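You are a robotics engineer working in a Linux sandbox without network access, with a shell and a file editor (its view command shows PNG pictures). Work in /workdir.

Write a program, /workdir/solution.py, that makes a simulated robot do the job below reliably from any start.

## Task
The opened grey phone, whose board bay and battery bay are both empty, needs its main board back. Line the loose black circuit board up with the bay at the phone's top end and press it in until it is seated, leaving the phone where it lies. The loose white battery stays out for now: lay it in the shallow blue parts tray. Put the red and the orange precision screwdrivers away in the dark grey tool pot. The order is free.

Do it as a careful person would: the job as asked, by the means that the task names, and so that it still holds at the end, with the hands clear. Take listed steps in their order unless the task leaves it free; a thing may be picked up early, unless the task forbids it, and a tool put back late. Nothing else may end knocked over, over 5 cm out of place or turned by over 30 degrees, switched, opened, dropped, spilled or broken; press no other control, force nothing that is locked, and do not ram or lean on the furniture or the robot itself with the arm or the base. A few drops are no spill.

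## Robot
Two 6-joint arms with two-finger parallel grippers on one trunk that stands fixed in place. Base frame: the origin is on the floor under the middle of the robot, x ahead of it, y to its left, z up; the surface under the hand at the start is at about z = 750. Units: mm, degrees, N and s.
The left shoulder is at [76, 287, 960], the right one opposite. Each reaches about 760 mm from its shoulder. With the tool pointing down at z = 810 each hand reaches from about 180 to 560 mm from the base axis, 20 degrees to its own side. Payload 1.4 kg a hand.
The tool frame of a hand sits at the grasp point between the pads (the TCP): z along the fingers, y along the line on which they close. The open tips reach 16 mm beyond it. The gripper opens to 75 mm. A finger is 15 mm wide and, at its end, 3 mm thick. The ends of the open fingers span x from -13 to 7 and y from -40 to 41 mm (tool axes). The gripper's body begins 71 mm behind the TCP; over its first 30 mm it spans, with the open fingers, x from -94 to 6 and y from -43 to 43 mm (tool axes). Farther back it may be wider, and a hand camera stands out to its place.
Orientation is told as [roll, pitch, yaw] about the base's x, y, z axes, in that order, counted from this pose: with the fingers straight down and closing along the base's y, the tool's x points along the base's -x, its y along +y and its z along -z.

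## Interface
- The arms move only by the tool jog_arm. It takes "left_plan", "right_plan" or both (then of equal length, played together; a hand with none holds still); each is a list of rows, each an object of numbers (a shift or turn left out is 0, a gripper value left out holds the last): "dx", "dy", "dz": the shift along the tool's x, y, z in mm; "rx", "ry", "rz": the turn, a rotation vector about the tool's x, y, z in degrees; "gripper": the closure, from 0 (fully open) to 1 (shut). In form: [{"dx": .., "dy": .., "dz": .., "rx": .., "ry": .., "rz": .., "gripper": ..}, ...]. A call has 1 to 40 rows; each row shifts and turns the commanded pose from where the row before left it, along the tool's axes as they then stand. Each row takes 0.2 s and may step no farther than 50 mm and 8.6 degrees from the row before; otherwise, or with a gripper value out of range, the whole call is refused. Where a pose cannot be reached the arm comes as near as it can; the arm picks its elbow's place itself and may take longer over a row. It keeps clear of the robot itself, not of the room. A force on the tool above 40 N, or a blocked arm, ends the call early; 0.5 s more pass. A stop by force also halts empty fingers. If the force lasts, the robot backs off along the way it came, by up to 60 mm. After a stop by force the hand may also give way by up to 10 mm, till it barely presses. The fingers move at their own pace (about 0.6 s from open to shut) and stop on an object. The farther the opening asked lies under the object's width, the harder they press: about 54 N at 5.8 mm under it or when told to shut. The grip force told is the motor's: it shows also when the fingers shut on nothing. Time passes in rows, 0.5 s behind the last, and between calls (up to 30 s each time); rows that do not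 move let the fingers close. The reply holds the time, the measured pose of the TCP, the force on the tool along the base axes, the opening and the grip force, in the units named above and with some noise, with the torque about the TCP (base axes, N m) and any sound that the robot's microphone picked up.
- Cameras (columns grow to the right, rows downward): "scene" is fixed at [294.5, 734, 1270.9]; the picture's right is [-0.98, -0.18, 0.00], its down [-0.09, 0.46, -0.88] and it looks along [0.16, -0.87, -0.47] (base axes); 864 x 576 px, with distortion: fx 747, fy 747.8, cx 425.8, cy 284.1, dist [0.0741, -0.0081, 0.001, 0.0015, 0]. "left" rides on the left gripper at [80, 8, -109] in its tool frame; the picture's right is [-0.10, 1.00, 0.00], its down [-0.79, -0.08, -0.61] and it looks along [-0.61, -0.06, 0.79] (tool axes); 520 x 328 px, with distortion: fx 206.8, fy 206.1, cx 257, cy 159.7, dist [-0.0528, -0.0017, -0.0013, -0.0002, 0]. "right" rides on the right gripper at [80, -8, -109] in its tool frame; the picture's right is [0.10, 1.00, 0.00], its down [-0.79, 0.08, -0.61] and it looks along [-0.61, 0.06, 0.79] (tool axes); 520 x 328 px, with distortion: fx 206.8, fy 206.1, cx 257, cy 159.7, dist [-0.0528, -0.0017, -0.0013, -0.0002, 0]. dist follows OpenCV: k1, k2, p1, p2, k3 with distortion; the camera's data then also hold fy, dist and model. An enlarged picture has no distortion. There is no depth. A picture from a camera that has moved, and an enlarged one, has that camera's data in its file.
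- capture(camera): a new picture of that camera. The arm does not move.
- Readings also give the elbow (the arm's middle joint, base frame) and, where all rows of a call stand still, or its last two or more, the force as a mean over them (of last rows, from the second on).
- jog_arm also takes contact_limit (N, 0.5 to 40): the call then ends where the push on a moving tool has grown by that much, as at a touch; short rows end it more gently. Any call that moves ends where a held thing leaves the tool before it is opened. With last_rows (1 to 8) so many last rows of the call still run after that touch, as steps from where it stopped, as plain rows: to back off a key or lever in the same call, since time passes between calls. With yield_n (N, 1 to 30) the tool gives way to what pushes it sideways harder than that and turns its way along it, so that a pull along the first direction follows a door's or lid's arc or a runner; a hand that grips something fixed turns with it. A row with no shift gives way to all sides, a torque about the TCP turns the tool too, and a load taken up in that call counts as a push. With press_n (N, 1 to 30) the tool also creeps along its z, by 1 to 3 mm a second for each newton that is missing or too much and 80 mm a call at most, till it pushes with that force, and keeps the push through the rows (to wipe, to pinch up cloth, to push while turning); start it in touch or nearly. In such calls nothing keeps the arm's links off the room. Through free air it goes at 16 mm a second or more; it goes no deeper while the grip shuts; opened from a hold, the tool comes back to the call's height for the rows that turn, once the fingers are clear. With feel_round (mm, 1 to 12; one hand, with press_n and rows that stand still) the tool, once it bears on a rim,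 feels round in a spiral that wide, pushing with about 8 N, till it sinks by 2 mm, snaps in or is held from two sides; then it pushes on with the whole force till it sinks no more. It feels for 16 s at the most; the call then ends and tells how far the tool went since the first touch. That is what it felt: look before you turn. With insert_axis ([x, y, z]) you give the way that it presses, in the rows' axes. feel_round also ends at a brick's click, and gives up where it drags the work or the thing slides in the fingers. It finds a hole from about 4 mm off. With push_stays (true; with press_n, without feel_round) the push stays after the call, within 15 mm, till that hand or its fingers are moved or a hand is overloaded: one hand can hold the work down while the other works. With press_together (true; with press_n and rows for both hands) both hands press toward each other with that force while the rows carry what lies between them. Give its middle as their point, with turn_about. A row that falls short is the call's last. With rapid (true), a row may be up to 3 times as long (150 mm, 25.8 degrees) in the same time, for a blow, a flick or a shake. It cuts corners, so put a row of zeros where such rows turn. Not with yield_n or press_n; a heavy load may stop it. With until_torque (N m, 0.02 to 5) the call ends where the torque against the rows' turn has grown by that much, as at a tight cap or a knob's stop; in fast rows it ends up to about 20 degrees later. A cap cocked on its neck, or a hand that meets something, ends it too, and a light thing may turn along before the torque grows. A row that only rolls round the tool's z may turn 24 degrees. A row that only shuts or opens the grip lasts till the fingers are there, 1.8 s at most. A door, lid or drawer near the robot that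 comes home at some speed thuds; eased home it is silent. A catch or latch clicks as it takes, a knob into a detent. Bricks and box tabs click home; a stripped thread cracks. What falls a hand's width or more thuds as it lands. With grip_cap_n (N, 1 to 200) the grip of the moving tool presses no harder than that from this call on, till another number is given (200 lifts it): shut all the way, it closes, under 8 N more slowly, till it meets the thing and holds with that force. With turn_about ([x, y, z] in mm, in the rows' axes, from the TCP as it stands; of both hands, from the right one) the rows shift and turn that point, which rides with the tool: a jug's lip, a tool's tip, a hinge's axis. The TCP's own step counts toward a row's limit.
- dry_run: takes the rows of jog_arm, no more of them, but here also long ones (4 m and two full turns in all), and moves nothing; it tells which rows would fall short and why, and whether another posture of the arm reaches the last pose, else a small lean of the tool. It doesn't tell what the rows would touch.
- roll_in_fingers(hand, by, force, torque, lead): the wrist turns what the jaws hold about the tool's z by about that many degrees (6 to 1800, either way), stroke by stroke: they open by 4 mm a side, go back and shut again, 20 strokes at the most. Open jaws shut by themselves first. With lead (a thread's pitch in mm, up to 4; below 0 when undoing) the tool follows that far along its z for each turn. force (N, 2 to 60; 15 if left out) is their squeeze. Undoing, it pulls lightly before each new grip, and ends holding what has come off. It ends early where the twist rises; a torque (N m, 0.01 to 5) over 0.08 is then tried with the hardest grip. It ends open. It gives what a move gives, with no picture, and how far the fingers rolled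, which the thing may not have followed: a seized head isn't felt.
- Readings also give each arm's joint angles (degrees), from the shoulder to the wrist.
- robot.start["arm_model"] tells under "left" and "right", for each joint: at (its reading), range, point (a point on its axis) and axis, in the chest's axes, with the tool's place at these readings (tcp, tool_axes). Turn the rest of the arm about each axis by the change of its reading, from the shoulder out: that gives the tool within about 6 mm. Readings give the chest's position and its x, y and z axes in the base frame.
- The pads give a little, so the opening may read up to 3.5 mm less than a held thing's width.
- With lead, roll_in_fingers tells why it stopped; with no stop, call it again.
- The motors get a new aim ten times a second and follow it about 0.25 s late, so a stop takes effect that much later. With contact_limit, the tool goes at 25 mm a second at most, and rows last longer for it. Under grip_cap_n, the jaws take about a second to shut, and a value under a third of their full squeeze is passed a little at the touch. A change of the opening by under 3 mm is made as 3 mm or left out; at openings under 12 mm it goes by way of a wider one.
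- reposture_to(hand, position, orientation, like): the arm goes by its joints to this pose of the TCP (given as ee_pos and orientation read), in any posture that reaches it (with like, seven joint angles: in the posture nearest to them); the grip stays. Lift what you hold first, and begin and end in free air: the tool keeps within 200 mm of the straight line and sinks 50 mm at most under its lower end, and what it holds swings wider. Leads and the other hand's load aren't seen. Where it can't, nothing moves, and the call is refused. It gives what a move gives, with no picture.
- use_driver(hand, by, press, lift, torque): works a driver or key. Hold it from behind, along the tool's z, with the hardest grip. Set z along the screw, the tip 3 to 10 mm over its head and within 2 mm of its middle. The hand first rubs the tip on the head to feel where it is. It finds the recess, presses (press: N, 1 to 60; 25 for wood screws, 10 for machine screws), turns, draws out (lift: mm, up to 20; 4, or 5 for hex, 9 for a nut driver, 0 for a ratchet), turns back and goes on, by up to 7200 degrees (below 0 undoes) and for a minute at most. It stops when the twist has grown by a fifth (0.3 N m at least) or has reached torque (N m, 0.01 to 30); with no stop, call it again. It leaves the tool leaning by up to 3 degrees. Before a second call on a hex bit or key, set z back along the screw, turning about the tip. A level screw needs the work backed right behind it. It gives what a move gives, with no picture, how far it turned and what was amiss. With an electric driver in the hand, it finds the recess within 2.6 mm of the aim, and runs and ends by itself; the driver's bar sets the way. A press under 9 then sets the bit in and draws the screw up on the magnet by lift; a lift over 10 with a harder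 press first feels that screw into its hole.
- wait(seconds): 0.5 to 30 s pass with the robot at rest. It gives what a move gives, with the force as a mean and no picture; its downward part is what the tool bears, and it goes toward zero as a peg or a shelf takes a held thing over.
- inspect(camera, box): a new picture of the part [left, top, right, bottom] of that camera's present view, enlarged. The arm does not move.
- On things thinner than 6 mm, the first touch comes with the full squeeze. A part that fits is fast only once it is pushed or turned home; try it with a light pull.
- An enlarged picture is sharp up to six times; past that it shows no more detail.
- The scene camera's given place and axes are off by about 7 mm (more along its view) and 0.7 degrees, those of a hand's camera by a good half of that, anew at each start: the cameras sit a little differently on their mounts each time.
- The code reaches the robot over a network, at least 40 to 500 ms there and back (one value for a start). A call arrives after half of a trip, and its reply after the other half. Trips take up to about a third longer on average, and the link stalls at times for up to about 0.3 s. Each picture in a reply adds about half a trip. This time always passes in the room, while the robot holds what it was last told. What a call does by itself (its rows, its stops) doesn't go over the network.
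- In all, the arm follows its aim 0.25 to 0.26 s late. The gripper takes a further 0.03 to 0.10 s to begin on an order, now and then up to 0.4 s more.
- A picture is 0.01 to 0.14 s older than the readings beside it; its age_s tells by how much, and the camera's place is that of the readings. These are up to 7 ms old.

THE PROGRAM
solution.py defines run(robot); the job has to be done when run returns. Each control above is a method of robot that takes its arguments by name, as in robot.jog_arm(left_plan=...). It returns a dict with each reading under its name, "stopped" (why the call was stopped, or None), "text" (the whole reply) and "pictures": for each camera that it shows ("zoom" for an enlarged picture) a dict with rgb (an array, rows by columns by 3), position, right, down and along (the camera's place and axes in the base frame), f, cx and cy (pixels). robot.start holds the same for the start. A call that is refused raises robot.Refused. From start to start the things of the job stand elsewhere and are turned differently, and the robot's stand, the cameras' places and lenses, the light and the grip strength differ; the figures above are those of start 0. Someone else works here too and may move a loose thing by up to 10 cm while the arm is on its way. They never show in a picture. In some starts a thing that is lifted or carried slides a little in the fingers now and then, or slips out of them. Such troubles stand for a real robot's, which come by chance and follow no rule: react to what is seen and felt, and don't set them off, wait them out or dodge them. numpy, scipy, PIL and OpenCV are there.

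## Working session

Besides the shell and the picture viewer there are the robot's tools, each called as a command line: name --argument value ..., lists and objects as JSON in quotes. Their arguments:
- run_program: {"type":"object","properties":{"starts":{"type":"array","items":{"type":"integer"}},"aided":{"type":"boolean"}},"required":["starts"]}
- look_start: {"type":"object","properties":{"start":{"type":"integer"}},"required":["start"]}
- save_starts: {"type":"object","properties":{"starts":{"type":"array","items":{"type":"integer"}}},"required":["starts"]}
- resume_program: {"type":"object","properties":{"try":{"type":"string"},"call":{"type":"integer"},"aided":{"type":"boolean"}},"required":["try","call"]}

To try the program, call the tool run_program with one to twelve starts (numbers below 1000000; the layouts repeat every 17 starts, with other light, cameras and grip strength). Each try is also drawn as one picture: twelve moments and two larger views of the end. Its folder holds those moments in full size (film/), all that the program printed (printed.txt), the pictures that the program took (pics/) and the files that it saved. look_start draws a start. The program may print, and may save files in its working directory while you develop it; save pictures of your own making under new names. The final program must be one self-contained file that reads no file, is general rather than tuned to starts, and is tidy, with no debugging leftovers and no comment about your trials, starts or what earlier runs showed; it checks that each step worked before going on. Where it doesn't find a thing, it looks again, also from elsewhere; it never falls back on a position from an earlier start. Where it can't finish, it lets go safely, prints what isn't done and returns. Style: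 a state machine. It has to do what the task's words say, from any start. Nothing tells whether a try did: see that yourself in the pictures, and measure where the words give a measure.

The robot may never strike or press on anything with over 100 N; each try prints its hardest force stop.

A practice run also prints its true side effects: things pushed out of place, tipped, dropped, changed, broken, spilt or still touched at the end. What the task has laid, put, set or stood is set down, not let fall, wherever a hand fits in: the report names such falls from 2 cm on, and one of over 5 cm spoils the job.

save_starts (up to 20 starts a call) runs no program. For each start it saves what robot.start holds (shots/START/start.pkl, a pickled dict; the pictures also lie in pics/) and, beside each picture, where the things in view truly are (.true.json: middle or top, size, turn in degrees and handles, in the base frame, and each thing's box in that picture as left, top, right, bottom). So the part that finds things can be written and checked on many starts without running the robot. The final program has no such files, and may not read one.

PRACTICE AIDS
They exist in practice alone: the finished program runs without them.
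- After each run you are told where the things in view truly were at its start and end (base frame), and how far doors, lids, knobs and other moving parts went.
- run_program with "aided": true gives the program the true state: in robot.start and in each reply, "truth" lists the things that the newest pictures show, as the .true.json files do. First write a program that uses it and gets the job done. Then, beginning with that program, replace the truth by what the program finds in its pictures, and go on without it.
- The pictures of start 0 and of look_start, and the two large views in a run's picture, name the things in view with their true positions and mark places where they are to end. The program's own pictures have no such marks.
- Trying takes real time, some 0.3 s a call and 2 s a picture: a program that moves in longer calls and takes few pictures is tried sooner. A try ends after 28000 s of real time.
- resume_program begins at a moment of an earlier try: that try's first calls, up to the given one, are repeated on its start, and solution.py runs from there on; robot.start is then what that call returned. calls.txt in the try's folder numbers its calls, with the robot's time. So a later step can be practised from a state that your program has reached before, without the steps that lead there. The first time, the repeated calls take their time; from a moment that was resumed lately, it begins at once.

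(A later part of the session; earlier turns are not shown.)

```bash
cd /workdir && sed -n 420,900p solution.py
```

```text
        flat = cv2.undistortPoints(np.array(pixels, float).reshape(-1, 1, 2), lens, self.dist)[:, 0]
        rays = np.c_[flat, np.ones(len(flat))] @ self.pose[:3, :3].T
        return self.pose[:3, 3] + rays * (TABLE + height - self.pose[2, 3]) / np.minimum(rays[:, 2:], -0.01)


def peaks(scores, count, spread):
    """The highest places of a score map, at least `spread` cells apart."""
    scores = scores.copy()
    for _ in range(count):
        row, column = np.unravel_index(np.argmax(scores), scores.shape)
        yield float(scores[row, column]), row, column
        cv2.circle(scores, (int(column), int(row)), int(spread), -1.0, -1)


def match(part, picture, centre, radius, grain, yaws, count=1):
    """The best (score, pose) for a part whose middle lies within `radius` of `centre`. Where
    several are asked for, their middles have to show. Stretches allow for a wrong camera tilt."""
    rgb, shown = picture.plan(centre, radius + part.radius + part.MARGIN + 2, grain, part.level)
    if shown.sum() < 50:
        return []
    rgb[~shown] = np.median(rgb[shown], axis=0)
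    plan, model = part.features(rgb, grain), part.template(grain)
    plan[~shown] = model.mean((0, 1))
    model -= model.mean((0, 1))
    size, cells = plan.shape[0], model.shape[0] * model.shape[1]
    middle = (size - 1) / 2
    best, best_yaw = np.full((size, size), -1, np.float32), np.zeros((size, size), np.float32)
    away = (centre - picture.pose[:2, 3])[::-1] / norm(centre - picture.pose[:2, 3])
    for yaw, stretch in itertools.product(yaws, part.STRETCHES):
        shape = rigid(turn=(0, 0, yaw))[:2, :2] @ (stretch * (np.eye(2) + (stretch - 1) * np.outer(away, away)))
        spin = np.c_[shape, middle * (1 - shape.sum(1))]
        turned = cv2.warpAffine(plan, spin, (size, size), borderMode=cv2.BORDER_REPLICATE)
        product = cv2.matchTemplate(turned, model, cv2.TM_CCORR)
        sums, squares = (cv2.boxFilter(image, -1, model.shape[1::-1], anchor=(0, 0), normalize=False)
                         [:product.shape[0], :product.shape[1]] for image in (turned, turned ** 2))
        spread = np.atleast_3d(squares - sums ** 2 / cells).sum(-1)
        score = 2 * product / (spread + (model ** 2).sum())
        spin[:, 2] -= (np.array(model.shape[1::-1]) - 1) / 2
        score = cv2.warpAffine(score, spin, (size, size), borderValue=-1,
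                               flags=cv2.INTER_LINEAR | cv2.WARP_INVERSE_MAP)
        best_yaw[score > best] = yaw
        best = np.maximum(best, score)
    if count > 1:
        best[~shown] = -1
    return [(score, lying(centre[0] + (row - middle) * grain, centre[1] + (column - middle) * grain,
                          best_yaw[row, column]) @ rigid((*-part.middle, 0)))
            for score, row, column in peaks(best, count, part.radius / grain)]


def find_edges(picture, pixels, normals, steps, reach):
    """How far along its normal each edge truly lies, and whether it was found."""
    ticks = np.arange(-np.ceil(reach) - 2, np.ceil(reach) + 2.1, 0.5)
    probes = pixels[:, None] + ticks[:, None] * normals[:, None]
    sideways = normals[:, None, ::-1] * (1, -1)
    rgb = sum(picture.sample(probes + k * sideways) for k in (-1.2, 0, 1.2)) / 3
    level = cv2.blur(rgb.mean(-1), (13, 1)) + 14
    rgb = cv2.GaussianBlur(rgb, (7, 1), 1.2)
    size = norm(steps, axis=1, keepdims=True)
    fall = np.einsum("ntc,nc->nt", (rgb[:, :-4] - rgb[:, 4:]) @ COLOUR_AXES.T, steps / size) / level[:, 2:-2]
    ticks, inner = ticks[3:-3], fall[:, 1:-1]
    crest = (inner >= fall[:, :-2]) & (inner >= fall[:, 2:])
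    merit = crest * np.minimum(inner, size) * (1 - 0.5 * (ticks / (reach + 1)) ** 2)
    rows, at = np.arange(len(pixels)), merit.argmax(1)
    before, top, after = (fall[rows, at + k] for k in range(3))
    shift = 0.25 * (before - after) / np.minimum(before - 2 * top + after, -1e-6)
    found = crest[rows, at] & (top > np.maximum(0.12 * size[:, 0], 0.025))
    return ticks[at] + np.clip(shift, -0.5, 0.5), found


@dataclass
class Fit:
    values: np.ndarray
    covariance: np.ndarray
    support: float
    shown: float

    def sound(self, least):
        return self.support > least and self.shown > 0.25


def fit_contour(picture, contour, place, covariance, reach):
    """Fits the values v of place(v), the thing's pose in the camera's frame, to the picture's
    edges. `covariance` is that of v beforehand. Strong edges are first sought within `reach` mm;
    faint ones join once the fit is close."""
    weight = np.linalg.cholesky(inv(covariance)).T
    values = np.zeros(len(covariance))
    scale = picture.focal[0] / np.median(apply(place(values), contour.points)[:, 2])
    strong = norm(contour.steps, axis=1) > 0.2
    for span in np.geomspace(max(reach * scale, 2.5), 2.0, 7):
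        pose = place(values)
        pixels = picture.pixels(apply(pose, contour.points))
        way = picture.pixels(apply(pose, contour.points + 0.3 * contour.along)) - pixels
        normals = way[:, ::-1] * (-1, 1) / np.maximum(norm(way, axis=1, keepdims=True), 1e-9)
        shown = picture.shows(pixels)
        offsets, found = find_edges(picture, pixels, normals, contour.steps, span)
        use = shown & found & (strong | (span < max(1.3 * scale, 3.1)))
        if use.sum() < 12:
            return Fit(values, covariance, 0.0, float(shown.mean()))
        targets = pixels[use] + offsets[use, None] * normals[use]
        noise = max(0.6, (contour.slack - 0.35) * scale) * np.sqrt(max(use.sum() / 40, 1))

        def misses(v):
            return ((picture.pixels(apply(place(v), contour.points[use])) - targets) * normals[use]).sum(1)

        def residuals(v):
            miss = misses(v)
            return np.r_[miss / np.sqrt(1 + (3 * miss / span) ** 2) / noise, weight @ v]

        result = least_squares(residuals, values, x_scale=np.sqrt(np.diag(covariance)), max_nfev=8)
        values = result.x
    close = np.abs(misses(values)) < max(1.2, contour.slack * scale)
    return Fit(values, inv(result.jac.T @ result.jac), close.sum() / shown.sum(), float(shown.mean()))


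def pinpoint(part, picture, guesses, radius, yaws, spread, least):
    """Finds a part that is off the table, near one of the guesses, in all six freedoms; None if it
    isn't there."""
    best = None
    for guess in guesses:
        frame = guess @ inv(lying(0, 0, 0))
        local = copy.copy(picture)
        local.pose = inv(frame) @ picture.pose
        for _, pose in match(part, local, part.middle, radius, 0.6 * part.grain, yaws):
            fit = fit_contour(local, part.contour, lambda v: inv(local.pose) @ pose @ rigid(v[:3], v[3:]),
                              np.diag(np.square(spread)), 4)
            if fit.sound(least):
                best, least = frame @ pose @ rigid(fit.values[:3], fit.values[3:]), fit.support + 0.04
    return best


def find_propped(part, picture, flat):
    """Finds a part that seems to lie at `flat`, but may lie higher or lean on something."""
    ray, spread = part.centre(flat) - picture.pose[:3, 3], (3, 3, 4, 6, 6, 4)
    props = ((2, 0, 0), (8, 0, 0), (16, 0, 0), (9, 14, 0), (9, -14, 0), (9, 0, 14), (9, 0, -14))
    guesses = [rigid(ray * height / ray[2]) @ flat @ rigid(turn=(*tilt, 0)) for height, *tilt in props]
    pose = pinpoint(part, picture, guesses, 8, (-4, 0, 4), spread, 0.5)
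    return pose if pose is None else pinpoint(part, picture, [pose], 4, (0,), spread, 0.5)


def strip(driver, picture, pose):
    """The picture along a screwdriver's axis, equally far past both ends of its handle: the x of
    the rows, the y of the columns, where the handle is, and what shows. Yellow is not a handle's colour."""
    x, y = driver.HANDLE[[0, -1], 0].mean() + np.arange(-64, 64.1, 0.5), np.arange(-12, 12.1, 0.5)
    pixels = picture.project(apply(pose, np.stack(np.broadcast_arrays(x[:, None], y, driver.level), -1)))
    rgb = picture.sample(pixels, cv2.GaussianBlur(picture.rgb, (0, 0), 0.8))
    ground = cv2.blur(np.median(rgb.mean(-1), axis=1)[:, None], (1, 7))
    rgb_lit = rgb * np.clip(70 / (ground[..., None] + 2), 1, 4)
    along, alike = driver.tint(rgb_lit)
    shown = picture.shows(pixels)
    along *= alike & shown
    deep = along > max(0.3, 0.6 * np.percentile(along, 98))
    if not deep.any():
        return x, y, deep, shown
    chroma, redness = np.ptp(rgb, axis=-1), tones(rgb_lit)[..., 1]
    glints = (along > 0.25) & (chroma > 0.8 * np.median(chroma[deep]))
    mask = (deep | glints) & (redness > 0.45 * np.percentile(redness[deep], 75))
    mask = cv2.morphologyEx(np.uint8(mask), cv2.MORPH_CLOSE, np.ones((5, 7)))
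    _, labels = cv2.connectedComponents(cv2.morphologyEx(mask, cv2.MORPH_OPEN, np.ones((17, 1))))
    areas = np.bincount(labels.ravel(), labels.ravel() > 0)
    handle = areas[labels] > max(100, 0.4 * areas.max())
    yellowish = handle.any() and np.median(redness[handle]) - np.median(redness) / 3 < 0.265
    return x, y, handle & (not yellowish), shown


def trace(driver, picture, pose):
    """Corrects a screwdriver's pose by its handle's axis and visible ends; None if it isn't there."""
    start, end = driver.HANDLE[[0, -1], 0]
    for _ in range(3):
        x, y, handle, shown = strip(driver, picture, pose)
        widths = handle.sum(1) / 2
        rows = np.flatnonzero(widths >= 2)
        whole = rows[shown[rows][:, np.abs(y) < 5].all(1)]
        if len(whole) < 36:
            return None
        middles = handle[whole] @ y / (2 * widths[whole])
        slope, offset = np.polyfit(x[whole], middles, 1)
        shifts = [x[row] - place for row, way, place in ((rows[0], -4, start), (rows[-1], 4, end))
                  if 0 <= row + way < len(x) and shown[row + way, np.abs(y) < 3].all()]
        if not shifts:
            return None
        pose = pose @ rigid((0, offset, 0), (0, 0, heading((1, slope)))) @ rigid((np.mean(shifts), 0, 0))
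    straight = np.std(middles - slope * x[whole] - offset) < 0.75 and 3 < np.median(widths[whole]) < 12
    unbroken = np.mean(((widths >= 2) | ~shown[:, np.abs(y) < 3].all(1))[rows[0]:rows[-1]]) > 0.75
    return pose if straight and unbroken and -22 < shifts[-1] - shifts[0] < 12 else None


def right_way_round(driver, picture, pose, guess):
    """The pose or its reverse, by the handle's waist and taper; where they don't show, by `guess`."""
    x, y, handle, shown = strip(driver, picture, pose)
    radii, model = handle.sum(1) / 4, np.interp(x, *driver.HANDLE.T)
    known = shown[:, np.abs(y) < 5].all(1) & (np.abs(x - x.mean()) < 27.5)
    uneven = (model - model[::-1]) * known * known[::-1]
    likeness = (radii - radii[::-1]) @ uneven / max(uneven @ uneven, 5) + 0.3 * pose[:3, 0] @ guess[:3, 0]
    return pose if likeness > 0 else pose @ rigid((2 * x.mean(), 0, 0), (0, 0, 180))


def rim_support(picture, pose, spread):
    """The share of the pot's rim that a fit from this pose finds."""
    return fit_contour(picture, POT.contour, lambda v: inv(picture.pose) @ pose @ rigid(v[:3], (*v[3:], 0)),
                       np.diag(np.square(spread)), POT.REACH).support


def on_rim(picture, pose):
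    """The pose near this one from which a fit doesn't mix up the two edges of the pot's rim."""
    starts = [pose @ rigid((x, y, 0)) for x, y in ((0, 0), (2.5, 0), (-2.5, 0), (0, 2.5), (0, -2.5))]
    return max(starts, key=lambda start: rim_support(picture, start, (15, 15, 4, 1.5, 1.5)))


def find_pot(picture, near):
    """The pot's pose in a picture of the fixed camera, up to 12 cm from `near`, or None."""
    return next((pose for score, pose in match(POT, picture, near[:2, 3], 120, POT.grain, POT.YAWS, 2)
                 if score > POT.LIKELY and rim_support(picture, pose, (20, 20, 10, 1, 1)) > 0.58), None)


def find_bottle(picture):
    """The bottle's pose, by the green band on its blue label, or None."""
    colours = tones(cv2.GaussianBlur(picture.rgb, (0, 0), 0.7))
    cold = (colours[..., 1] < -0.3) & (picture.hidden == 0)
    near_blue = cv2.dilate(np.uint8(cold & (colours[..., 2] < -0.45)), np.ones((7, 7))) > 0
    _, labels = cv2.connectedComponents(np.uint8(cold & (colours[..., 2] > -0.1)))
    for label, seam in Counter(labels[near_blue & (labels > 0)]).most_common(3):
        band = picture.on_level(np.argwhere(labels == label)[:, ::-1], BOTTLE.level)[:, :2]
        away = np.median(band, axis=0) - picture.pose[:2, 3]
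        width = np.ptp(band @ (away[::-1] * (1, -1))) / norm(away)
        if seam > 15 and 45 < width < 120:
            return lying(*(np.median(band, axis=0) + 36 * away / norm(away)), 0)
    return None


# ---------------------------------------------------------------- the arms

TIP = np.array([1.2, 0.0, 16.0])
FINGER = np.array([[-23.6, 0, -8], [-4.5, 0, 16], [6.6, 0, 16], [6.6, 2.7, 16], [8.6, 6.3, -13.4],
                   [9.1, 14.8, -35]])
FINGER_ROOT = np.array([[-94, 0, -58], [-94, 10, -71], [9, 38, -71], [9, 0, -71]])
PALM = np.array(list(itertools.product((-94, 12), (-78, 78), (-71, -101))), float)
WIDEST = 75.0
CHEST_FRONT, PEDESTAL_FRONT, PEDESTAL_TOP = 115.0, 160.0, 855.0
ACROSS_CHEST = 68.0
FOLDED = (5, 90, 85, 90)


def fingers(points, width):
    """Both fingers' points at this opening, from those of one finger."""
    return [(points + (0, width / 2, 0)) * (1, side, 1) for side in (1, -1)]


@functools.lru_cache(maxsize=64)
def hand_points(width):
    """Points on the fingers, and points on the hand's body, camera and wrist, in the tool's frame."""
    edges = [*zip(FINGER, FINGER[1:]), (FINGER[0], FINGER_ROOT[0]), (FINGER[2], FINGER_ROOT[3]),
             (FINGER[-1], FINGER_ROOT[2]), ((-4.5, 2.7, 16), (-23.6, 5, -8)), ((-23.6, 5, -8), FINGER_ROOT[1])]
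    finger = np.vstack([line(a, b, 4) for a, b in edges])
    palm = [line(a, b, 14) for a, b in itertools.combinations(PALM, 2)]
    ring = np.array([(np.cos(a), np.sin(a), 0) for a in np.radians(np.arange(0, 360, 30))])
    wrist = [(-44, 0, z) + 40 * ring for z in range(-260, -100, 30)]
    camera = [(86, 0, -120) + 28 * np.roll(ring, k, axis=1) for k in range(3)]
    return np.vstack(fingers(finger, width)), np.vstack(palm + wrist + camera)


def off_trunk(tool):
    """Whether the hand is clear of the robot's own body at this pose."""
    x, _, z = apply(tool, hand_points(0)[1]).T
    return (x > np.where(z < PEDESTAL_TOP, PEDESTAL_FRONT, CHEST_FRONT)).all()


def finger_contour(width):
    points, along = [], []
    for side, corners in zip((-1, 1), fingers(FINGER, width)):
        for start, end, count in zip(corners, corners[1:], (16, 8, 3, 14, 8)):
            points.append(start + np.outer((np.arange(count) + 0.5) / count, end - start))
            along.append(np.tile(side * (end - start) / norm(end - start), (count, 1)))
    points = np.vstack(points)
    return Contour(points, np.vstack(along), np.tile([-0.4, 0, 0], (len(points), 1)))


class Chain:
    """The kinematics of an arm's six moving joints."""

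    def __init__(self, model, chest):
        self.used = [k for k, axis in enumerate(model["axis"]) if any(axis)]
        self.zero, self.range, points, axes = (np.array(model[key], float)[self.used]
                                               for key in ("at", "range", "point", "axis"))
        self.points, self.axes = points + chest, axes / norm(axes, axis=1, keepdims=True)
        self.tool = from_axes(np.add(model["tcp"], chest), model["tool_axes"])
        self.range[0, 1] = min(self.range[0, 1], ACROSS_CHEST)

    def links(self, joints):
        pose, poses = np.eye(4), []
        for point, axis, angle in zip(self.points, self.axes, joints - self.zero):
            step = rigid(turn=axis * angle)
            step[:3, 3] = point - step[:3, :3] @ point
            pose = pose @ step
            poses.append(pose)
        return np.array(poses)

    def forward(self, joints):
        return self.links(joints)[-1] @ self.tool

    def slopes(self, links, point):
        """How a point on the tool shifts, and how the tool turns, with each joint (per radian)."""
        axes = np.einsum("kij,kj->ki", links[:, :3, :3], self.axes)
        points = np.einsum("kij,kj->ki", links[:, :3, :3], self.points) + links[:, :3, 3]
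        return np.c_[np.cross(axes, point - points), axes].T

    def solve(self, pose, joints, margin=0.0):
        """Joint angles near the given ones that reach the pose, or None."""
        weights = np.array([1, 1, 1, 200, 200, 200.0])
        for _ in range(30):
            links = self.links(joints)
            tool = links[-1] @ self.tool
            miss = weights * np.r_[pose[:3, 3] - tool[:3, 3], np.radians(turn_of(pose @ inv(tool)))]
            if norm(miss) < 0.05:
                return joints
            slope = weights[:, None] * self.slopes(links, tool[:3, 3])
            step = np.degrees(np.linalg.solve(slope.T @ slope + 25 * np.eye(6), slope.T @ miss))
            joints = np.clip(joints + step * min(1, 25 / np.abs(step).max()),
                             self.range[:, 0] + margin, self.range[:, 1] - margin)
        return None


def between(start, end, share):
    pose = start @ rigid(turn=share * turn_of(inv(start) @ end))
    pose[:3, 3] += share * (end[:3, 3] - start[:3, 3])
    return pose


def eased(steps):
    """The shares of a way of about so many steps that slows at its end."""
    count = int(steps) + 1
    return np.r_[1:count, count - 0.35, count - 0.1, count] / count


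class Arm:
    """One arm with its camera. It keeps a Kalman estimate of the errors of its readings: joint
    offsets (0:6), the camera's shift and turn on its mount (6:12), the height (12), and a tilt
    and height (13:16) that hold only near the present pose."""

    SPREAD = np.array([0.7, 1, 1, 2.5, 2, 2, 2.5, 2.5, 5, 0.25, 0.25, 0.25, 2, 0.4, 0.4, 1.5])
    FRICTION = np.array([0.2, 0.8, 0.45, 0.3, 0.33, 0.33])
    STIFFNESS = np.array([1400, 1400, 1400, 175, 175, 175.0])

    def __init__(self, robot, side):
        self.robot, self.side = robot, side
        self.chain = Chain(robot.start["arm_model"][side], np.array(robot.start["chest position"]))
        self.errors, self.covariance = np.zeros(16), np.diag(self.SPREAD ** 2)
        self.lag = np.outer((-1, 1), self.FRICTION)
        self.read(robot.start)
        self.command = self.measured_at = self.told
        self.seed, self.shoulder = self.joints, self.chain.points[0]
        self.snapped = self.knows_fingers = self.astray = False
        self.lens = Picture(robot.start["pictures"][side])
        self.mount = inv(self.told) @ self.lens.pose

    def read(self, reply):
        turn = Rotation.from_euler("xyz", reply[f"{self.side}_orientation"], degrees=True)
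        self.told = rigid(reply[f"{self.side}_ee_pos"], turn.as_rotvec(degrees=True)) @ pointing()
        joints = np.array(reply[f"{self.side}_joint angles"], float)[self.chain.used]
        finer = self.chain.solve(self.told, joints)
        self.joints = joints if finer is None else finer
        self.width = reply[f"{self.side}_grip_width"]

    def correction(self, joints, errors):
        """What turns a pose as it is read into the true one, at these joint angles."""
        true = self.chain.forward(joints + errors[:6])
        pivot = rigid(true[:3, 3])
        local = rigid((0, 0, errors[12] + errors[15]), (errors[13], errors[14], 0))
        return pivot @ local @ inv(pivot) @ true @ inv(self.chain.forward(joints))

    def camera(self, errors):
        """The camera's true pose on the tool."""
        return rigid(errors[6:9]) @ self.mount @ rigid(turn=errors[9:12])

    @property
    def pose(self):
        return self.correction(self.joints, self.errors) @ self.told

    def pose_at(self, joints):
        return self.correction(joints, self.errors) @ self.chain.forward(joints)

    def joints_for(self, pose, joints, margin=0.0):
        """The joint readings at which the tool truly has this pose, or None."""
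        for _ in range(2):
            joints = self.chain.solve(inv(self.correction(joints, self.errors)) @ pose, joints, margin)
            if joints is None:
                return None
        return joints

    def outward(self, pose):
        way = (pose[:3, 3] - self.shoulder) * (1, 1, 0)
        return way / norm(way)

    def reaches(self, *poses):
        """Whether the arm gets to all these poses with a little to spare."""
        joints = self.seed
        for pose in poses:
            joints = self.joints_for(rigid(7 * self.outward(pose)) @ pose, joints, 3.0)
            if joints is None:
                return False
        return True

    def play(self, rows, **options):
        for first in range(0, len(rows), 40):
            reply = self.robot.jog_arm(**{f"{self.side}_plan": rows[first:first + 40]}, **options)
            self.read(reply)
            self.snapped |= "snap" in reply["text"]
            if reply["stopped"]:
                self.command, self.astray = self.told, True
                raise Setback(reply["stopped"])
            self.astray |= "out of reach" in reply["text"]

    def restate(self):
        """Sets the commanded pose anew, in free air, where the robot may have altered it."""
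        if not self.astray:
            return
        aim = np.clip(self.joints + self.lag.mean(0), *self.chain.range.T)
        command, like = self.chain.forward(aim), np.zeros(7)
        like[self.chain.used] = aim
        turn = Rotation.from_matrix((command @ pointing())[:3, :3]).as_euler("xyz", degrees=True)
        try:
            self.read(self.robot.reposture_to(hand=self.side, position=command[:3, 3].tolist(),
                                              orientation=turn.tolist(), like=like.tolist()))
            self.command, self.astray = command, False
        except self.robot.Refused as refusal:
            print(f"the {self.side} arm keeps its command: {refusal}")

    def steer(self, commands):
        """Takes the commanded pose through these, a row or a few for each."""
        rows = []
        for goal in commands:
            whole = inv(self.command) @ goal
            count = int(max(norm(whole[:3, 3]) / 48, norm(turn_of(whole)) / 8.4)) + 1
            stops = [between(self.command, goal, k / count) for k in range(count + 1)]
            for before, after in zip(stops, stops[1:]):
                step = inv(before) @ after
                rows.append(dict(zip(("dx", "dy", "dz", "rx", "ry", "rz"),
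                                     map(float, np.r_[step[:3, 3], turn_of(step)]))))
            self.command = goal
        self.play(rows)

    def leading(self, joints, force):
        """The joint commands that make the fingertips push with this force from these angles."""
        links = self.chain.links(joints)
        lever = self.chain.slopes(links, apply(links[-1] @ self.chain.tool, TIP))[:3]
        return joints + force @ lever / self.STIFFNESS

    def follow(self, path, force=(0, 0, 0)):
        """Goes through joint angles. Each joint's command leads by the lag that it showed last, and
        by as much as makes the fingertips push with this force where something holds them back."""
        aims, before, ways = [], self.joints, np.zeros(6)
        for joints in path:
            after = self.leading(joints, force)
            ways = np.where(np.abs(after - before) > 0.04, np.sign(after - before), ways)
            aim = after + self.lag.mean(0) + ways * (self.lag[1] - self.lag[0]) / 2
            aims.append(np.clip(aim, *self.chain.range.T))
            before = after
        self.steer([self.chain.forward(aim) for aim in aims])
        for row, way in enumerate((-1, 1)):
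            seen = np.clip(aims[-1] - self.joints, way * self.FRICTION - 0.7, way * self.FRICTION + 0.7)
            self.lag[row] += 0.6 * (seen - self.lag[row]) * (ways == way) * (not any(force) and not self.astray)

    def relax(self):
        self.follow([self.joints])

    def move(self, goal, pace=10.0):
        """Goes in a straight line to a true pose."""
        path, start = [self.joints], self.pose
        whole = inv(start) @ goal
        for share in eased(max(norm(whole[:3, 3]) / pace, norm(turn_of(whole)) / (pace / 3))):
            path.append(self.joints_for(between(start, goal, share), path[-1]))
            if path[-1] is None:
                raise Setback("a pose is out of reach")
        self.follow(path[1:])

    def joint_path(self, stops):
        """Joint angles, a row apart, through those of these stops that exist."""
        stops, path = [joints for joints in stops if joints is not None], []
        for before, after in zip(stops, stops[1:]):
            span = norm(self.chain.forward(before)[:3, 3] - self.chain.forward(after)[:3, 3])
            steps = max(span / 28, np.abs(after - before).max() / 6)
            path += [before + share * (after - before) for share in eased(steps) if steps > 0.02]
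```

```bash
cd /workdir && sed -n 900,1330p solution.py
```

```text
            path += [before + share * (after - before) for share in eased(steps) if steps > 0.02]
        return path

    def lifted(self, joints, height):
        """The joint angles with the tool at least this high, and drawn in a little."""
        pose = self.pose_at(joints)
        rise = max(height - pose[2, 3], 0)
        return self.joints_for(rigid(rise * ((0, 0, 1) - 0.35 * self.outward(pose))) @ pose, joints)

    def route(self, end, things, body):
        """The path to these joint angles: as low as keeps the points `body` of the hand clear of the
        things, or else by way of the folded arm, which swings freely."""
        def clearances(joints):
            points = apply(self.pose_at(joints), body)
            return np.array([points[:, 2].min() - TABLE, *(room(points, {part: things[part]}) for part in things)])

        def lack(stops):
            return max([0, *((needed - clearances(joints)).max() for joints in self.joint_path(stops))])

        def best(ways):
            tried = []
            for stops in ways:
                tried.append((lack(stops), stops))
                if tried[-1][0] == 0:
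                    break
            return min(tried, key=lambda way: way[0])

        def ways_out(joints):
            for swing, rise in itertools.product((0, 15, -15, 30), (0, 25, 60)):
                folded = np.r_[min(joints[0] + swing, 45), FOLDED, joints[5]]
                yield [joints, self.lifted(joints, self.pose_at(joints)[2, 3] + rise), folded]

        ends = (self.joints, end)
        needed = np.minimum(np.minimum(*map(clearances, ends)) - 3, 18)
        lowest = min(self.pose_at(joints)[2, 3] for joints in ends)
        short, stops = best([ends[0], *(self.lifted(joints, lowest + rise) for joints in ends), end]
                            for rise in (0, 25, 55, 100, 160))
        if short:
            away, back = (best(ways_out(joints))[1] for joints in ends)
            short, stops = best([away + back[::-1], stops])
        if short > 10:
            raise Setback("there is no clear way")
        return self.joint_path(stops) + [end]

    def travel(self, goal, things, load):
        """Goes to a pose by the joints, with the hand and its load clear of the things."""
        self.restate()
        end = self.joints_for(goal, self.seed)
        if end is None:
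            raise Setback("a pose is out of reach")
        self.follow(self.route(end, things, np.vstack([*hand_points(self.width), load])))
        if self.astray:
            self.restate()
            self.move(goal)

    def drag(self, shift, push):
        """Moves the fingertips by a level shift while they push down on what is under them."""
        start, length = self.pose, norm(shift)
        way = np.r_[shift[:2], 0] / length
        for lead in np.arange(3, length + 24, max(2, length / 10)):
            sunk = np.clip(self.pose[2, 3] - start[2, 3], -12, 0)
            joints = self.joints_for(raised(rigid(lead * way), sunk) @ start, self.joints)
            if joints is None or self.astray:
                break
            self.follow([joints], (0, 0, -push))
            if (apply(self.pose, TIP) - apply(start, TIP)) @ way > length:
                break

    def settle(self, pose, level=1.0, height=2.0, turn=1.0, tries=6):
        """Corrects the pose in free air till it is within these bounds; tells whether it is."""
        for attempt in range(tries + 1):
            miss = self.pose[:3, 3] - pose[:3, 3]
            if norm(miss[:2]) < level and abs(miss[2]) < height and norm(turn_of(inv(pose) @ self.pose)) < turn:
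                return True
            joints = self.joints_for(pose, self.joints)
            if attempt == tries or joints is None:
                return False
            self.follow([joints])

    def grip(self, width, force=200.0):
        row = {"gripper": float(np.clip(1 - width / WIDEST, 0, 1))}
        self.play([row, {}], grip_cap_n=force)

    def pinch(self, force):
        """Shuts the fingers till they stand still."""
        for _ in range(4):
            before = self.width
            self.grip(0, force)
            if abs(self.width - before) < 0.4:
                break

    def picture(self, points=None):
        """A new picture: the whole view, or the part that holds these points of the base frame."""
        if points is None:
            return self.develop(Picture(self.robot.capture(camera=self.side)["pictures"][self.side]))
        return self.enlarged(self.lens.pixels(apply(inv(self.pose @ self.camera(self.errors)), points)))

    def enlarged(self, pixels):
        """A new picture of the part of the view that holds these pixels."""
        reply = self.robot.inspect(camera=self.side, box=self.lens.box(pixels))
        return self.develop(Picture(reply["pictures"]["zoom"]))

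    def develop(self, picture):
        """Gives a picture its camera's true pose and marks the hand in it."""
        picture.pose = self.pose @ self.camera(self.errors)
        grown = fingers(np.vstack([FINGER + (1, 1, 1), FINGER - (1, 1, 0), FINGER_ROOT]), self.width)
        for points in (*grown, PALM):
            picture.hide(apply(inv(self.camera(self.errors)), points))
        return picture

    def fade(self):
        """Forgets the local errors as far as the tool has moved since they were measured."""
        step = inv(self.measured_at) @ self.told
        kept = np.exp(-norm(step[:3, 3]) / 150 - norm(turn_of(step)) / 40)
        fading = np.r_[np.ones(13), np.full(3, kept)]
        self.errors, self.measured_at = self.errors * fading, self.told
        self.covariance = self.covariance * np.outer(fading, fading) + np.diag((1 - fading ** 2) * self.SPREAD ** 2)

    def learn_height(self, height):
        """Takes in the tool's true height, known by a touch."""
        self.fade()
        slope = np.array([(self.correction(self.joints, self.errors + step) @ self.told - self.pose)[2, 3]
                          for step in np.eye(16)])
        gain = self.covariance @ slope / (slope @ self.covariance @ slope + 1.0)
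        self.errors = self.errors + gain * (height - self.pose[2, 3])
        self.covariance = self.covariance - np.outer(gain, slope @ self.covariance)

    def learn(self, fit):
        self.errors = self.errors + fit.values[:16]
        self.covariance = fit.covariance[:16, :16]

    def find_fingers(self):
        """Measures how the camera sits on the hand, by the open fingers' outline."""
        contour = finger_contour(self.width)
        frame = np.vstack([contour.points + shift for shift in ((0, 9, 16), (0, -9, 0))])
        picture = self.picture(apply(self.pose, frame))
        picture.hidden[:] = 0
        fit = fit_contour(picture, contour, lambda v: inv(self.camera(self.errors + v)), self.covariance, 7)
        if fit.support > 0.65:
            self.learn(fit)
            self.knows_fingers = True

    def measure(self, part, picture, guess, least, leeway=(15, 15, 6)):
        """Fits a part that lies on the table near `guess`, and with it the arm's errors; None if it
        isn't there."""
        seen = inv(self.pose) @ guess
        self.fade()

        def poses(v):
            tool = self.correction(self.joints, self.errors + v[:16]) @ self.told
            carried = tool @ seen
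            return tool, lying(*carried[:2, 3], yaw_of(carried)) @ rigid((v[16], v[17], 0), (0, 0, v[18]))

        def place(v):
            tool, thing = poses(v)
            return inv(tool @ self.camera(self.errors + v[:16])) @ thing

        spread = np.diag(np.r_[np.zeros(16), leeway] ** 2)
        spread[:16, :16] = self.covariance
        fit = fit_contour(picture, part.edges((inv(guess) @ picture.pose)[:3, 3]), place, spread, part.REACH)
        surprise = fit.values[:16] @ np.linalg.solve(self.covariance, fit.values[:16])
        if not fit.sound(least) or surprise > 50:
            return None
        pose = poses(fit.values)[1]
        self.learn(fit)
        return pose


# ---------------------------------------------------------------- planning

HOMES = {BOARD: PHONE, RED: POT, ORANGE: POT, BATTERY: TRAY}
HOVER = 42.0
WAIST = 23.0
HARDEST_PUSH = 37


@dataclass
class Grasp:
    """A pinch from above, with the fingertips round the point (along, across, up) of the part."""
    cost: float
    along: float
    yaw: float
    lean: float
    roll: float
    width: float
    opening: float
    across: float = 0.0
    up: float = 0.0

    def tool(self, pose, height=0.0):
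        """The tool's pose for the part at this pose."""
        toe = TIP + (0.45 * min(self.lean, 12), 0, 0)
        pivot = pose @ rigid((self.along, self.across, self.up + height + 4.5), (0, 0, self.yaw))
        return pivot @ rigid(turn=(self.roll, 0, 0)) @ rigid((0, 0, -4.5)) @ pointing(lean=self.lean) @ rigid(-toe)


def grasps(part):
    """The ways to take a part, best first. A screwdriver goes into the pot tip first, held at its
    waist; the other grasps serve to lay it elsewhere. The board is taken by its edges, or else by
    its camera block."""
    if part in DRIVERS:
        places = ((0, WAIST, 180, 7), (0.2, 44, 0, 7), (0.4, WAIST, 0, 7), (0.4, 44, 180, 7),
                  (4, 57, 180, 7), (4, 14, 0, 7), (7, 86, 180, 3))
        found = [Grasp(cost + lean / 10 + (roll / 10) ** 2, along, yaw, lean, roll, width, 26 - abs(roll) / 4)
                 for cost, along, yaw, width in places
                 for lean in (0, 7, 14, 22, 30, 38) for roll in (0, -8, 8, -15, 15, -20, 20, -25, 25)]
    else:
        edges = {BOARD: ((0, 0, 64.5), (0.5, 180, 64.5), (2, 90, 44), (2, 270, 44)),
                 BATTERY: ((0, 90, 61.5), (0, 270, 61.5))}[part]
        block = ((2.7, 0, 18), (2.7, 180, 18), (4.2, 90, 9.5), (4.2, 270, 9.5)) * (part is BOARD)
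        found = [Grasp(cost, 0, yaw, 0, 0, width, min(width + 14, WIDEST)) for cost, yaw, width in edges]
        found += [Grasp(cost, 12.45, yaw, 0, 0, width, width + 10, 17.55, 2.0) for cost, yaw, width in block]
        found = [replace(grasp, cost=grasp.cost + max(lean / 10, -lean / 2), lean=lean)
                 for grasp in found for lean in (0, 7, 14, 20, 26, -8)]
    return sorted(found, key=lambda grasp: grasp.cost)


def without(things, *parts):
    return {part: pose for part, pose in things.items() if part not in parts}


def over(base, part, pose, things):
    """Whether the middle of a part at this pose is over another thing."""
    return base in things and base.distance(things[base], [part.centre(pose)])[0] == 0


def fits(tool, opening, things):
    """Whether the hand has room at this pose."""
    tips, body = (apply(tool, points) for points in hand_points(opening))
    tall = {part: pose for part, pose in things.items() if part.top > 50}
    return (room(tips, things) > 1.5 and room(tips, tall) > 12 and room(body, things) > 12
            and body[:, 2].min() > TABLE + 12 and off_trunk(tool))


def workable(arm, grasp, pose, things):
    """Whether the arm can take or lay a part at this pose."""
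    tool = grasp.tool(pose)
    return fits(tool, grasp.opening, things) and arm.reaches(raised(tool, HOVER), tool)


def view_of(arm, point, things, load, leans, distances=(210, 280, 360), yaw=None):
    """A tool pose from which the camera sees this point clear of the fingers and their load."""
    straight = heading(point - arm.shoulder)
    asides = (0.33, -0.33) if len(load) else (0,)
    options = itertools.product(distances, (0, 25, -25), leans, asides)
    for distance, turn, lean, aside in sorted(options, key=lambda way: way[0] / 16 + abs(way[1]) / 6 + way[2]):
        turned = pointing((straight if yaw is None else yaw) + turn, lean)
        tool = rigid(point - distance * apply(turned, (-0.3, aside, 0.93))) @ turned @ rigid(-arm.mount[:3, 3])
        points = apply(tool, np.vstack([*hand_points(arm.width), load]))
        if fits(tool, arm.width, things) and room(points, things) > 20 and arm.reaches(tool):
            return tool
    raise Setback("there is no place to look from")


def into_pot(arm, held, things, aside=0.0):
    """Three tool poses that take a screwdriver, `held` in the tool's frame, from over the pot down
    to its floor, or None. The driver slants so that the hand stays over the rim."""
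    low, high = sorted(apply(held, [(0, 0, 4.5), (102, 0, 4.5)]), key=lambda end: -end[0])
    held_lean = heading((low[0] - high[0], high[2] - low[2]))
    pot, others = things[POT], without(things, POT, POTTED)
    hand = np.vstack(hand_points(18))
    options = []
    for turn, slope in itertools.product((0, 12, -12, 24, -24, 36, -36, 50, -50), (60, 66, 72)):
        yaw = heading(pot[:3, 3] - arm.shoulder) + turn
        back = (102 - WAIST) * np.cos(np.radians(slope)) / 2 + 2

        def tool(back, height):
            return (lying(*pot[:2, 3], yaw) @ rigid((-back, aside, height)) @ pointing(lean=held_lean + slope)
                    @ rigid(-low))

        drop = next((drop for drop in range(4, 30)
                     if room(apply(tool(back, POT_FLOOR + drop), hand), {POT: pot}) > 3), None)
        if drop is not None:
            poses = [tool(11, POT.top + 32), tool(11, POT.top - 25), tool(back, POT_FLOOR + drop)]
            spare = min(room(apply(pose, hand), {p: at for p, at in others.items() if p.top > 50}) for pose in poses)
            if fits(poses[-1], 18, others):
                cost = abs(turn) / 25 + abs(slope - 65) / 10 + max(drop - 12, 0) / 4 + max(45 - spare, 0) / 8
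                options.append((cost, poses))
    return next((poses for _, poses in sorted(options, key=lambda option: option[0]) if arm.reaches(*poses)), None)


def into_tray(arm, grasp, things):
    """The battery's pose in the tray that suits this grasp, or None."""
    poses = [things[TRAY] @ rigid((0, 0, TRAY_FLOOR), (0, 0, yaw)) for yaw in (90, 270)]
    poses.sort(key=lambda pose: grasp.tool(pose)[:3, 0] @ arm.outward(pose))
    return next((pose for pose in poses if workable(arm, grasp, pose, without(things, BATTERY, TRAY))), None)


def fingertips_at(point, yaw, lean):
    """The tool's pose with the shut fingertips on a point."""
    return Grasp(0, 0, yaw, lean, 0, 0, 0).tool(rigid(point))


def onto_board(arm, things):
    """A tool pose for the shut fingertips on the board in its bay that bears a hard push."""
    point, others = np.r_[things[BOARD][:2, 3], TABLE + 7.5], without(things, BOARD, PHONE)
    for turn, lean in itertools.product((0, 35, -35, 70, -70), (0, 7, 14, -8, 20, 26)):
        tool = fingertips_at(point, heading(arm.pose[:3, 1]) - 90 + turn, lean)
        if fits(raised(tool, 4), 0, others) and arm.reaches(raised(tool, 20), tool):
            if off_trunk(arm.pose_at(arm.leading(arm.joints_for(tool, arm.seed), (0, 0, -HARDEST_PUSH)))):
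                return tool
    raise Setback("the board can't be pressed")


def deliverable(arm, part, grasp, things):
    """Whether the arm can take the part to its home in this grasp, with some reach to spare."""
    home = HOMES[part]
    things = {**without(things, part), home: rigid(10 * arm.outward(things[home])) @ things[home]}
    if part is BOARD:
        return workable(arm, grasp, raised(things[PHONE], PHONE.top), without(things, PHONE))
    if part is BATTERY:
        return into_tray(arm, grasp, things) is not None
    return grasp.along == WAIST and grasp.yaw == 180 and grasp.lean < 15 and (
        into_pot(arm, inv(replace(grasp, roll=0).tool(np.eye(4))), things) is not None)


@dataclass
class Plan:
    """Which arm takes a part and how; with `stop`, it lays it there to be taken anew."""
    arm: Arm
    grasp: Grasp
    stop: np.ndarray = None


def surroundings(part, things):
    """The things round a part. For one that may lie on the phone or in the tray, the phone is left
    out and the tray is hollow."""
    if not propped(things[part]):
        return without(things, part)
    return {TRAY_WALL if other is TRAY else other: pose for other, pose in without(things, part, PHONE).items()}


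def homeward_plans(arms, part, things):
    """The plans by which the part could be taken home, wherever it lay; best first."""
    arms = sorted(arms, key=lambda arm: sum(norm(things[p][:3, 3] - arm.shoulder) for p in (part, HOMES[part])))
    plans, known = [], {}
    for grasp, arm in itertools.product(grasps(part), arms):
        key = (arm, grasp.along, grasp.yaw, grasp.lean)
        if key not in known:
            known[key] = deliverable(arm, part, grasp, things)
        if known[key]:
            plans.append(Plan(arm, grasp))
    return plans


def workable_plans(plans, pose, things, dearest=np.inf):
    return (plan for plan in plans if plan.grasp.cost <= dearest and workable(plan.arm, plan.grasp, pose, things))


def taking_plans(plans, part, things):
    """The plans that suit the part where it lies. The edges of a propped board give no sure hold."""
    plans = [plan for plan in plans if plan.grasp.up or not (part is BOARD and propped(things[part]))]
    return workable_plans(plans, things[part], surroundings(part, things))


def inland(point, table):
    """How far a point lies within the points `table`, which are known to be on the table."""
    return cv2.pointPolygonTest(cv2.convexHull(np.array(table, np.float32)), tuple(map(float, point[:2])), True)


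def free_places(part, things, table, near):
    """Poses for the part on bare table near a point."""
    grid = itertools.product(*(np.arange(low, high, 25) for low, high in zip(np.min(table, 0), np.max(table, 0))))
    spots = [spot for spot in grid if inland(spot, table) > 25]
    options = [(norm(spot - near[:2]) + abs(turn), spot, turn)
               for spot in spots for turn in (0, 30, -30, 60, -60, 90, -90, 120, -120, 150, -150)]
    for _, spot, turn in sorted(options):
        pose = lying(*spot, yaw_of(things[part]) + turn) @ rigid((*-part.middle, 0))
        if room(apply(pose, part.border()), without(things, part)) > 25:
            yield pose


def staged_plan(arms, part, things, table, homeward):
    """A plan that lays the part where one of the `homeward` plans suits it well."""
    others = without(things, part)
    if POT in others:
        others[POTTED] = others[POT]
    takes = (Plan(arm, grasp) for grasp, arm in itertools.product(grasps(part), arms))
    takes = list(itertools.islice(taking_plans(takes, part, things), 24))
    if not (takes and homeward):
        return None
    near = homeward[0].arm.shoulder + 410 * homeward[0].arm.outward(things[part])
    for stop in itertools.islice(free_places(part, things, table, near), 400):
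        easy = workable_plans(homeward, stop, others, homeward[0].grasp.cost + 0.1)
        if any(has_leeway(plan, stop, others) for plan in easy):
            for take in takes:
                if workable(take.arm, replace(take.grasp, roll=0), stop, others):
                    return replace(take, stop=stop)
    return None


def has_leeway(plan, pose, things):
    """Whether the plan still works for the part a little turned either way."""
    return all(workable(plan.arm, plan.grasp, pose @ rigid(turn=(0, 0, turn)), things) for turn in (-10, 10))


def make_plan(arms, part, things, table):
    homeward = homeward_plans(arms, part, things)
    direct = next(taking_plans(homeward, part, things), None)
    if direct and (direct.grasp.cost < 3.8 or part not in DRIVERS):
        return direct
    return staged_plan(arms, part, things, table, homeward) or direct


def freeing_shifts(arm, part, things, table):
    """Level shifts that bring a part into the arm's easy reach and away from other things, best first.
    A battery that leans inside the tray is best shifted to the tray's middle."""
    options = []
    if part is BATTERY and over(TRAY, part, things[part], things) and gap(things[part], things[TRAY]) > 10:
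        options.append((0, (things[TRAY] - things[part])[:3, 3] * (1, 1, 0)))
    for length, turn in itertools.product((30, 60), range(0, 360, 20)):
        shift = apply(rigid(turn=(0, 0, turn)), length * arm.outward(things[part]))
        pose = rigid(shift) @ things[part]
        spare = room(apply(pose, part.border()) * (1, 1, 0), without(things, part))
        if spare > 4 and inland(part.centre(pose), table) > 0:
            options.append((abs(norm((part.centre(pose) - arm.shoulder)[:2]) - 400) + 3 * max(25 - spare, 0), shift))
    return [shift for _, shift in sorted(options, key=lambda option: option[0])]


def drag_plan(arm, part, things, table):
    """A freeing shift by which the shut fingertips can take a part along, and the tool's pose at
    the start: on top of a flat part, or on the table behind a screwdriver."""
    pose, others = things[part], surroundings(part, things)
    for shift in freeing_shifts(arm, part, things, table)[:12]:
        across = pose[:3, 1] @ shift / norm(shift)
        if part not in DRIVERS:
            points = [part.centre(pose)]
        else:
            points = [apply(pose, (x, -17 * np.sign(across), 0)) for x in (45, 20, 70, 5, 90) if abs(across) > 0.5]
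            shift = shift * (1 + 10 / norm(shift))
        for point, turn, lean in itertools.product(points, (0, 40, -40), (*range(0, 43, 7), -8)):
```

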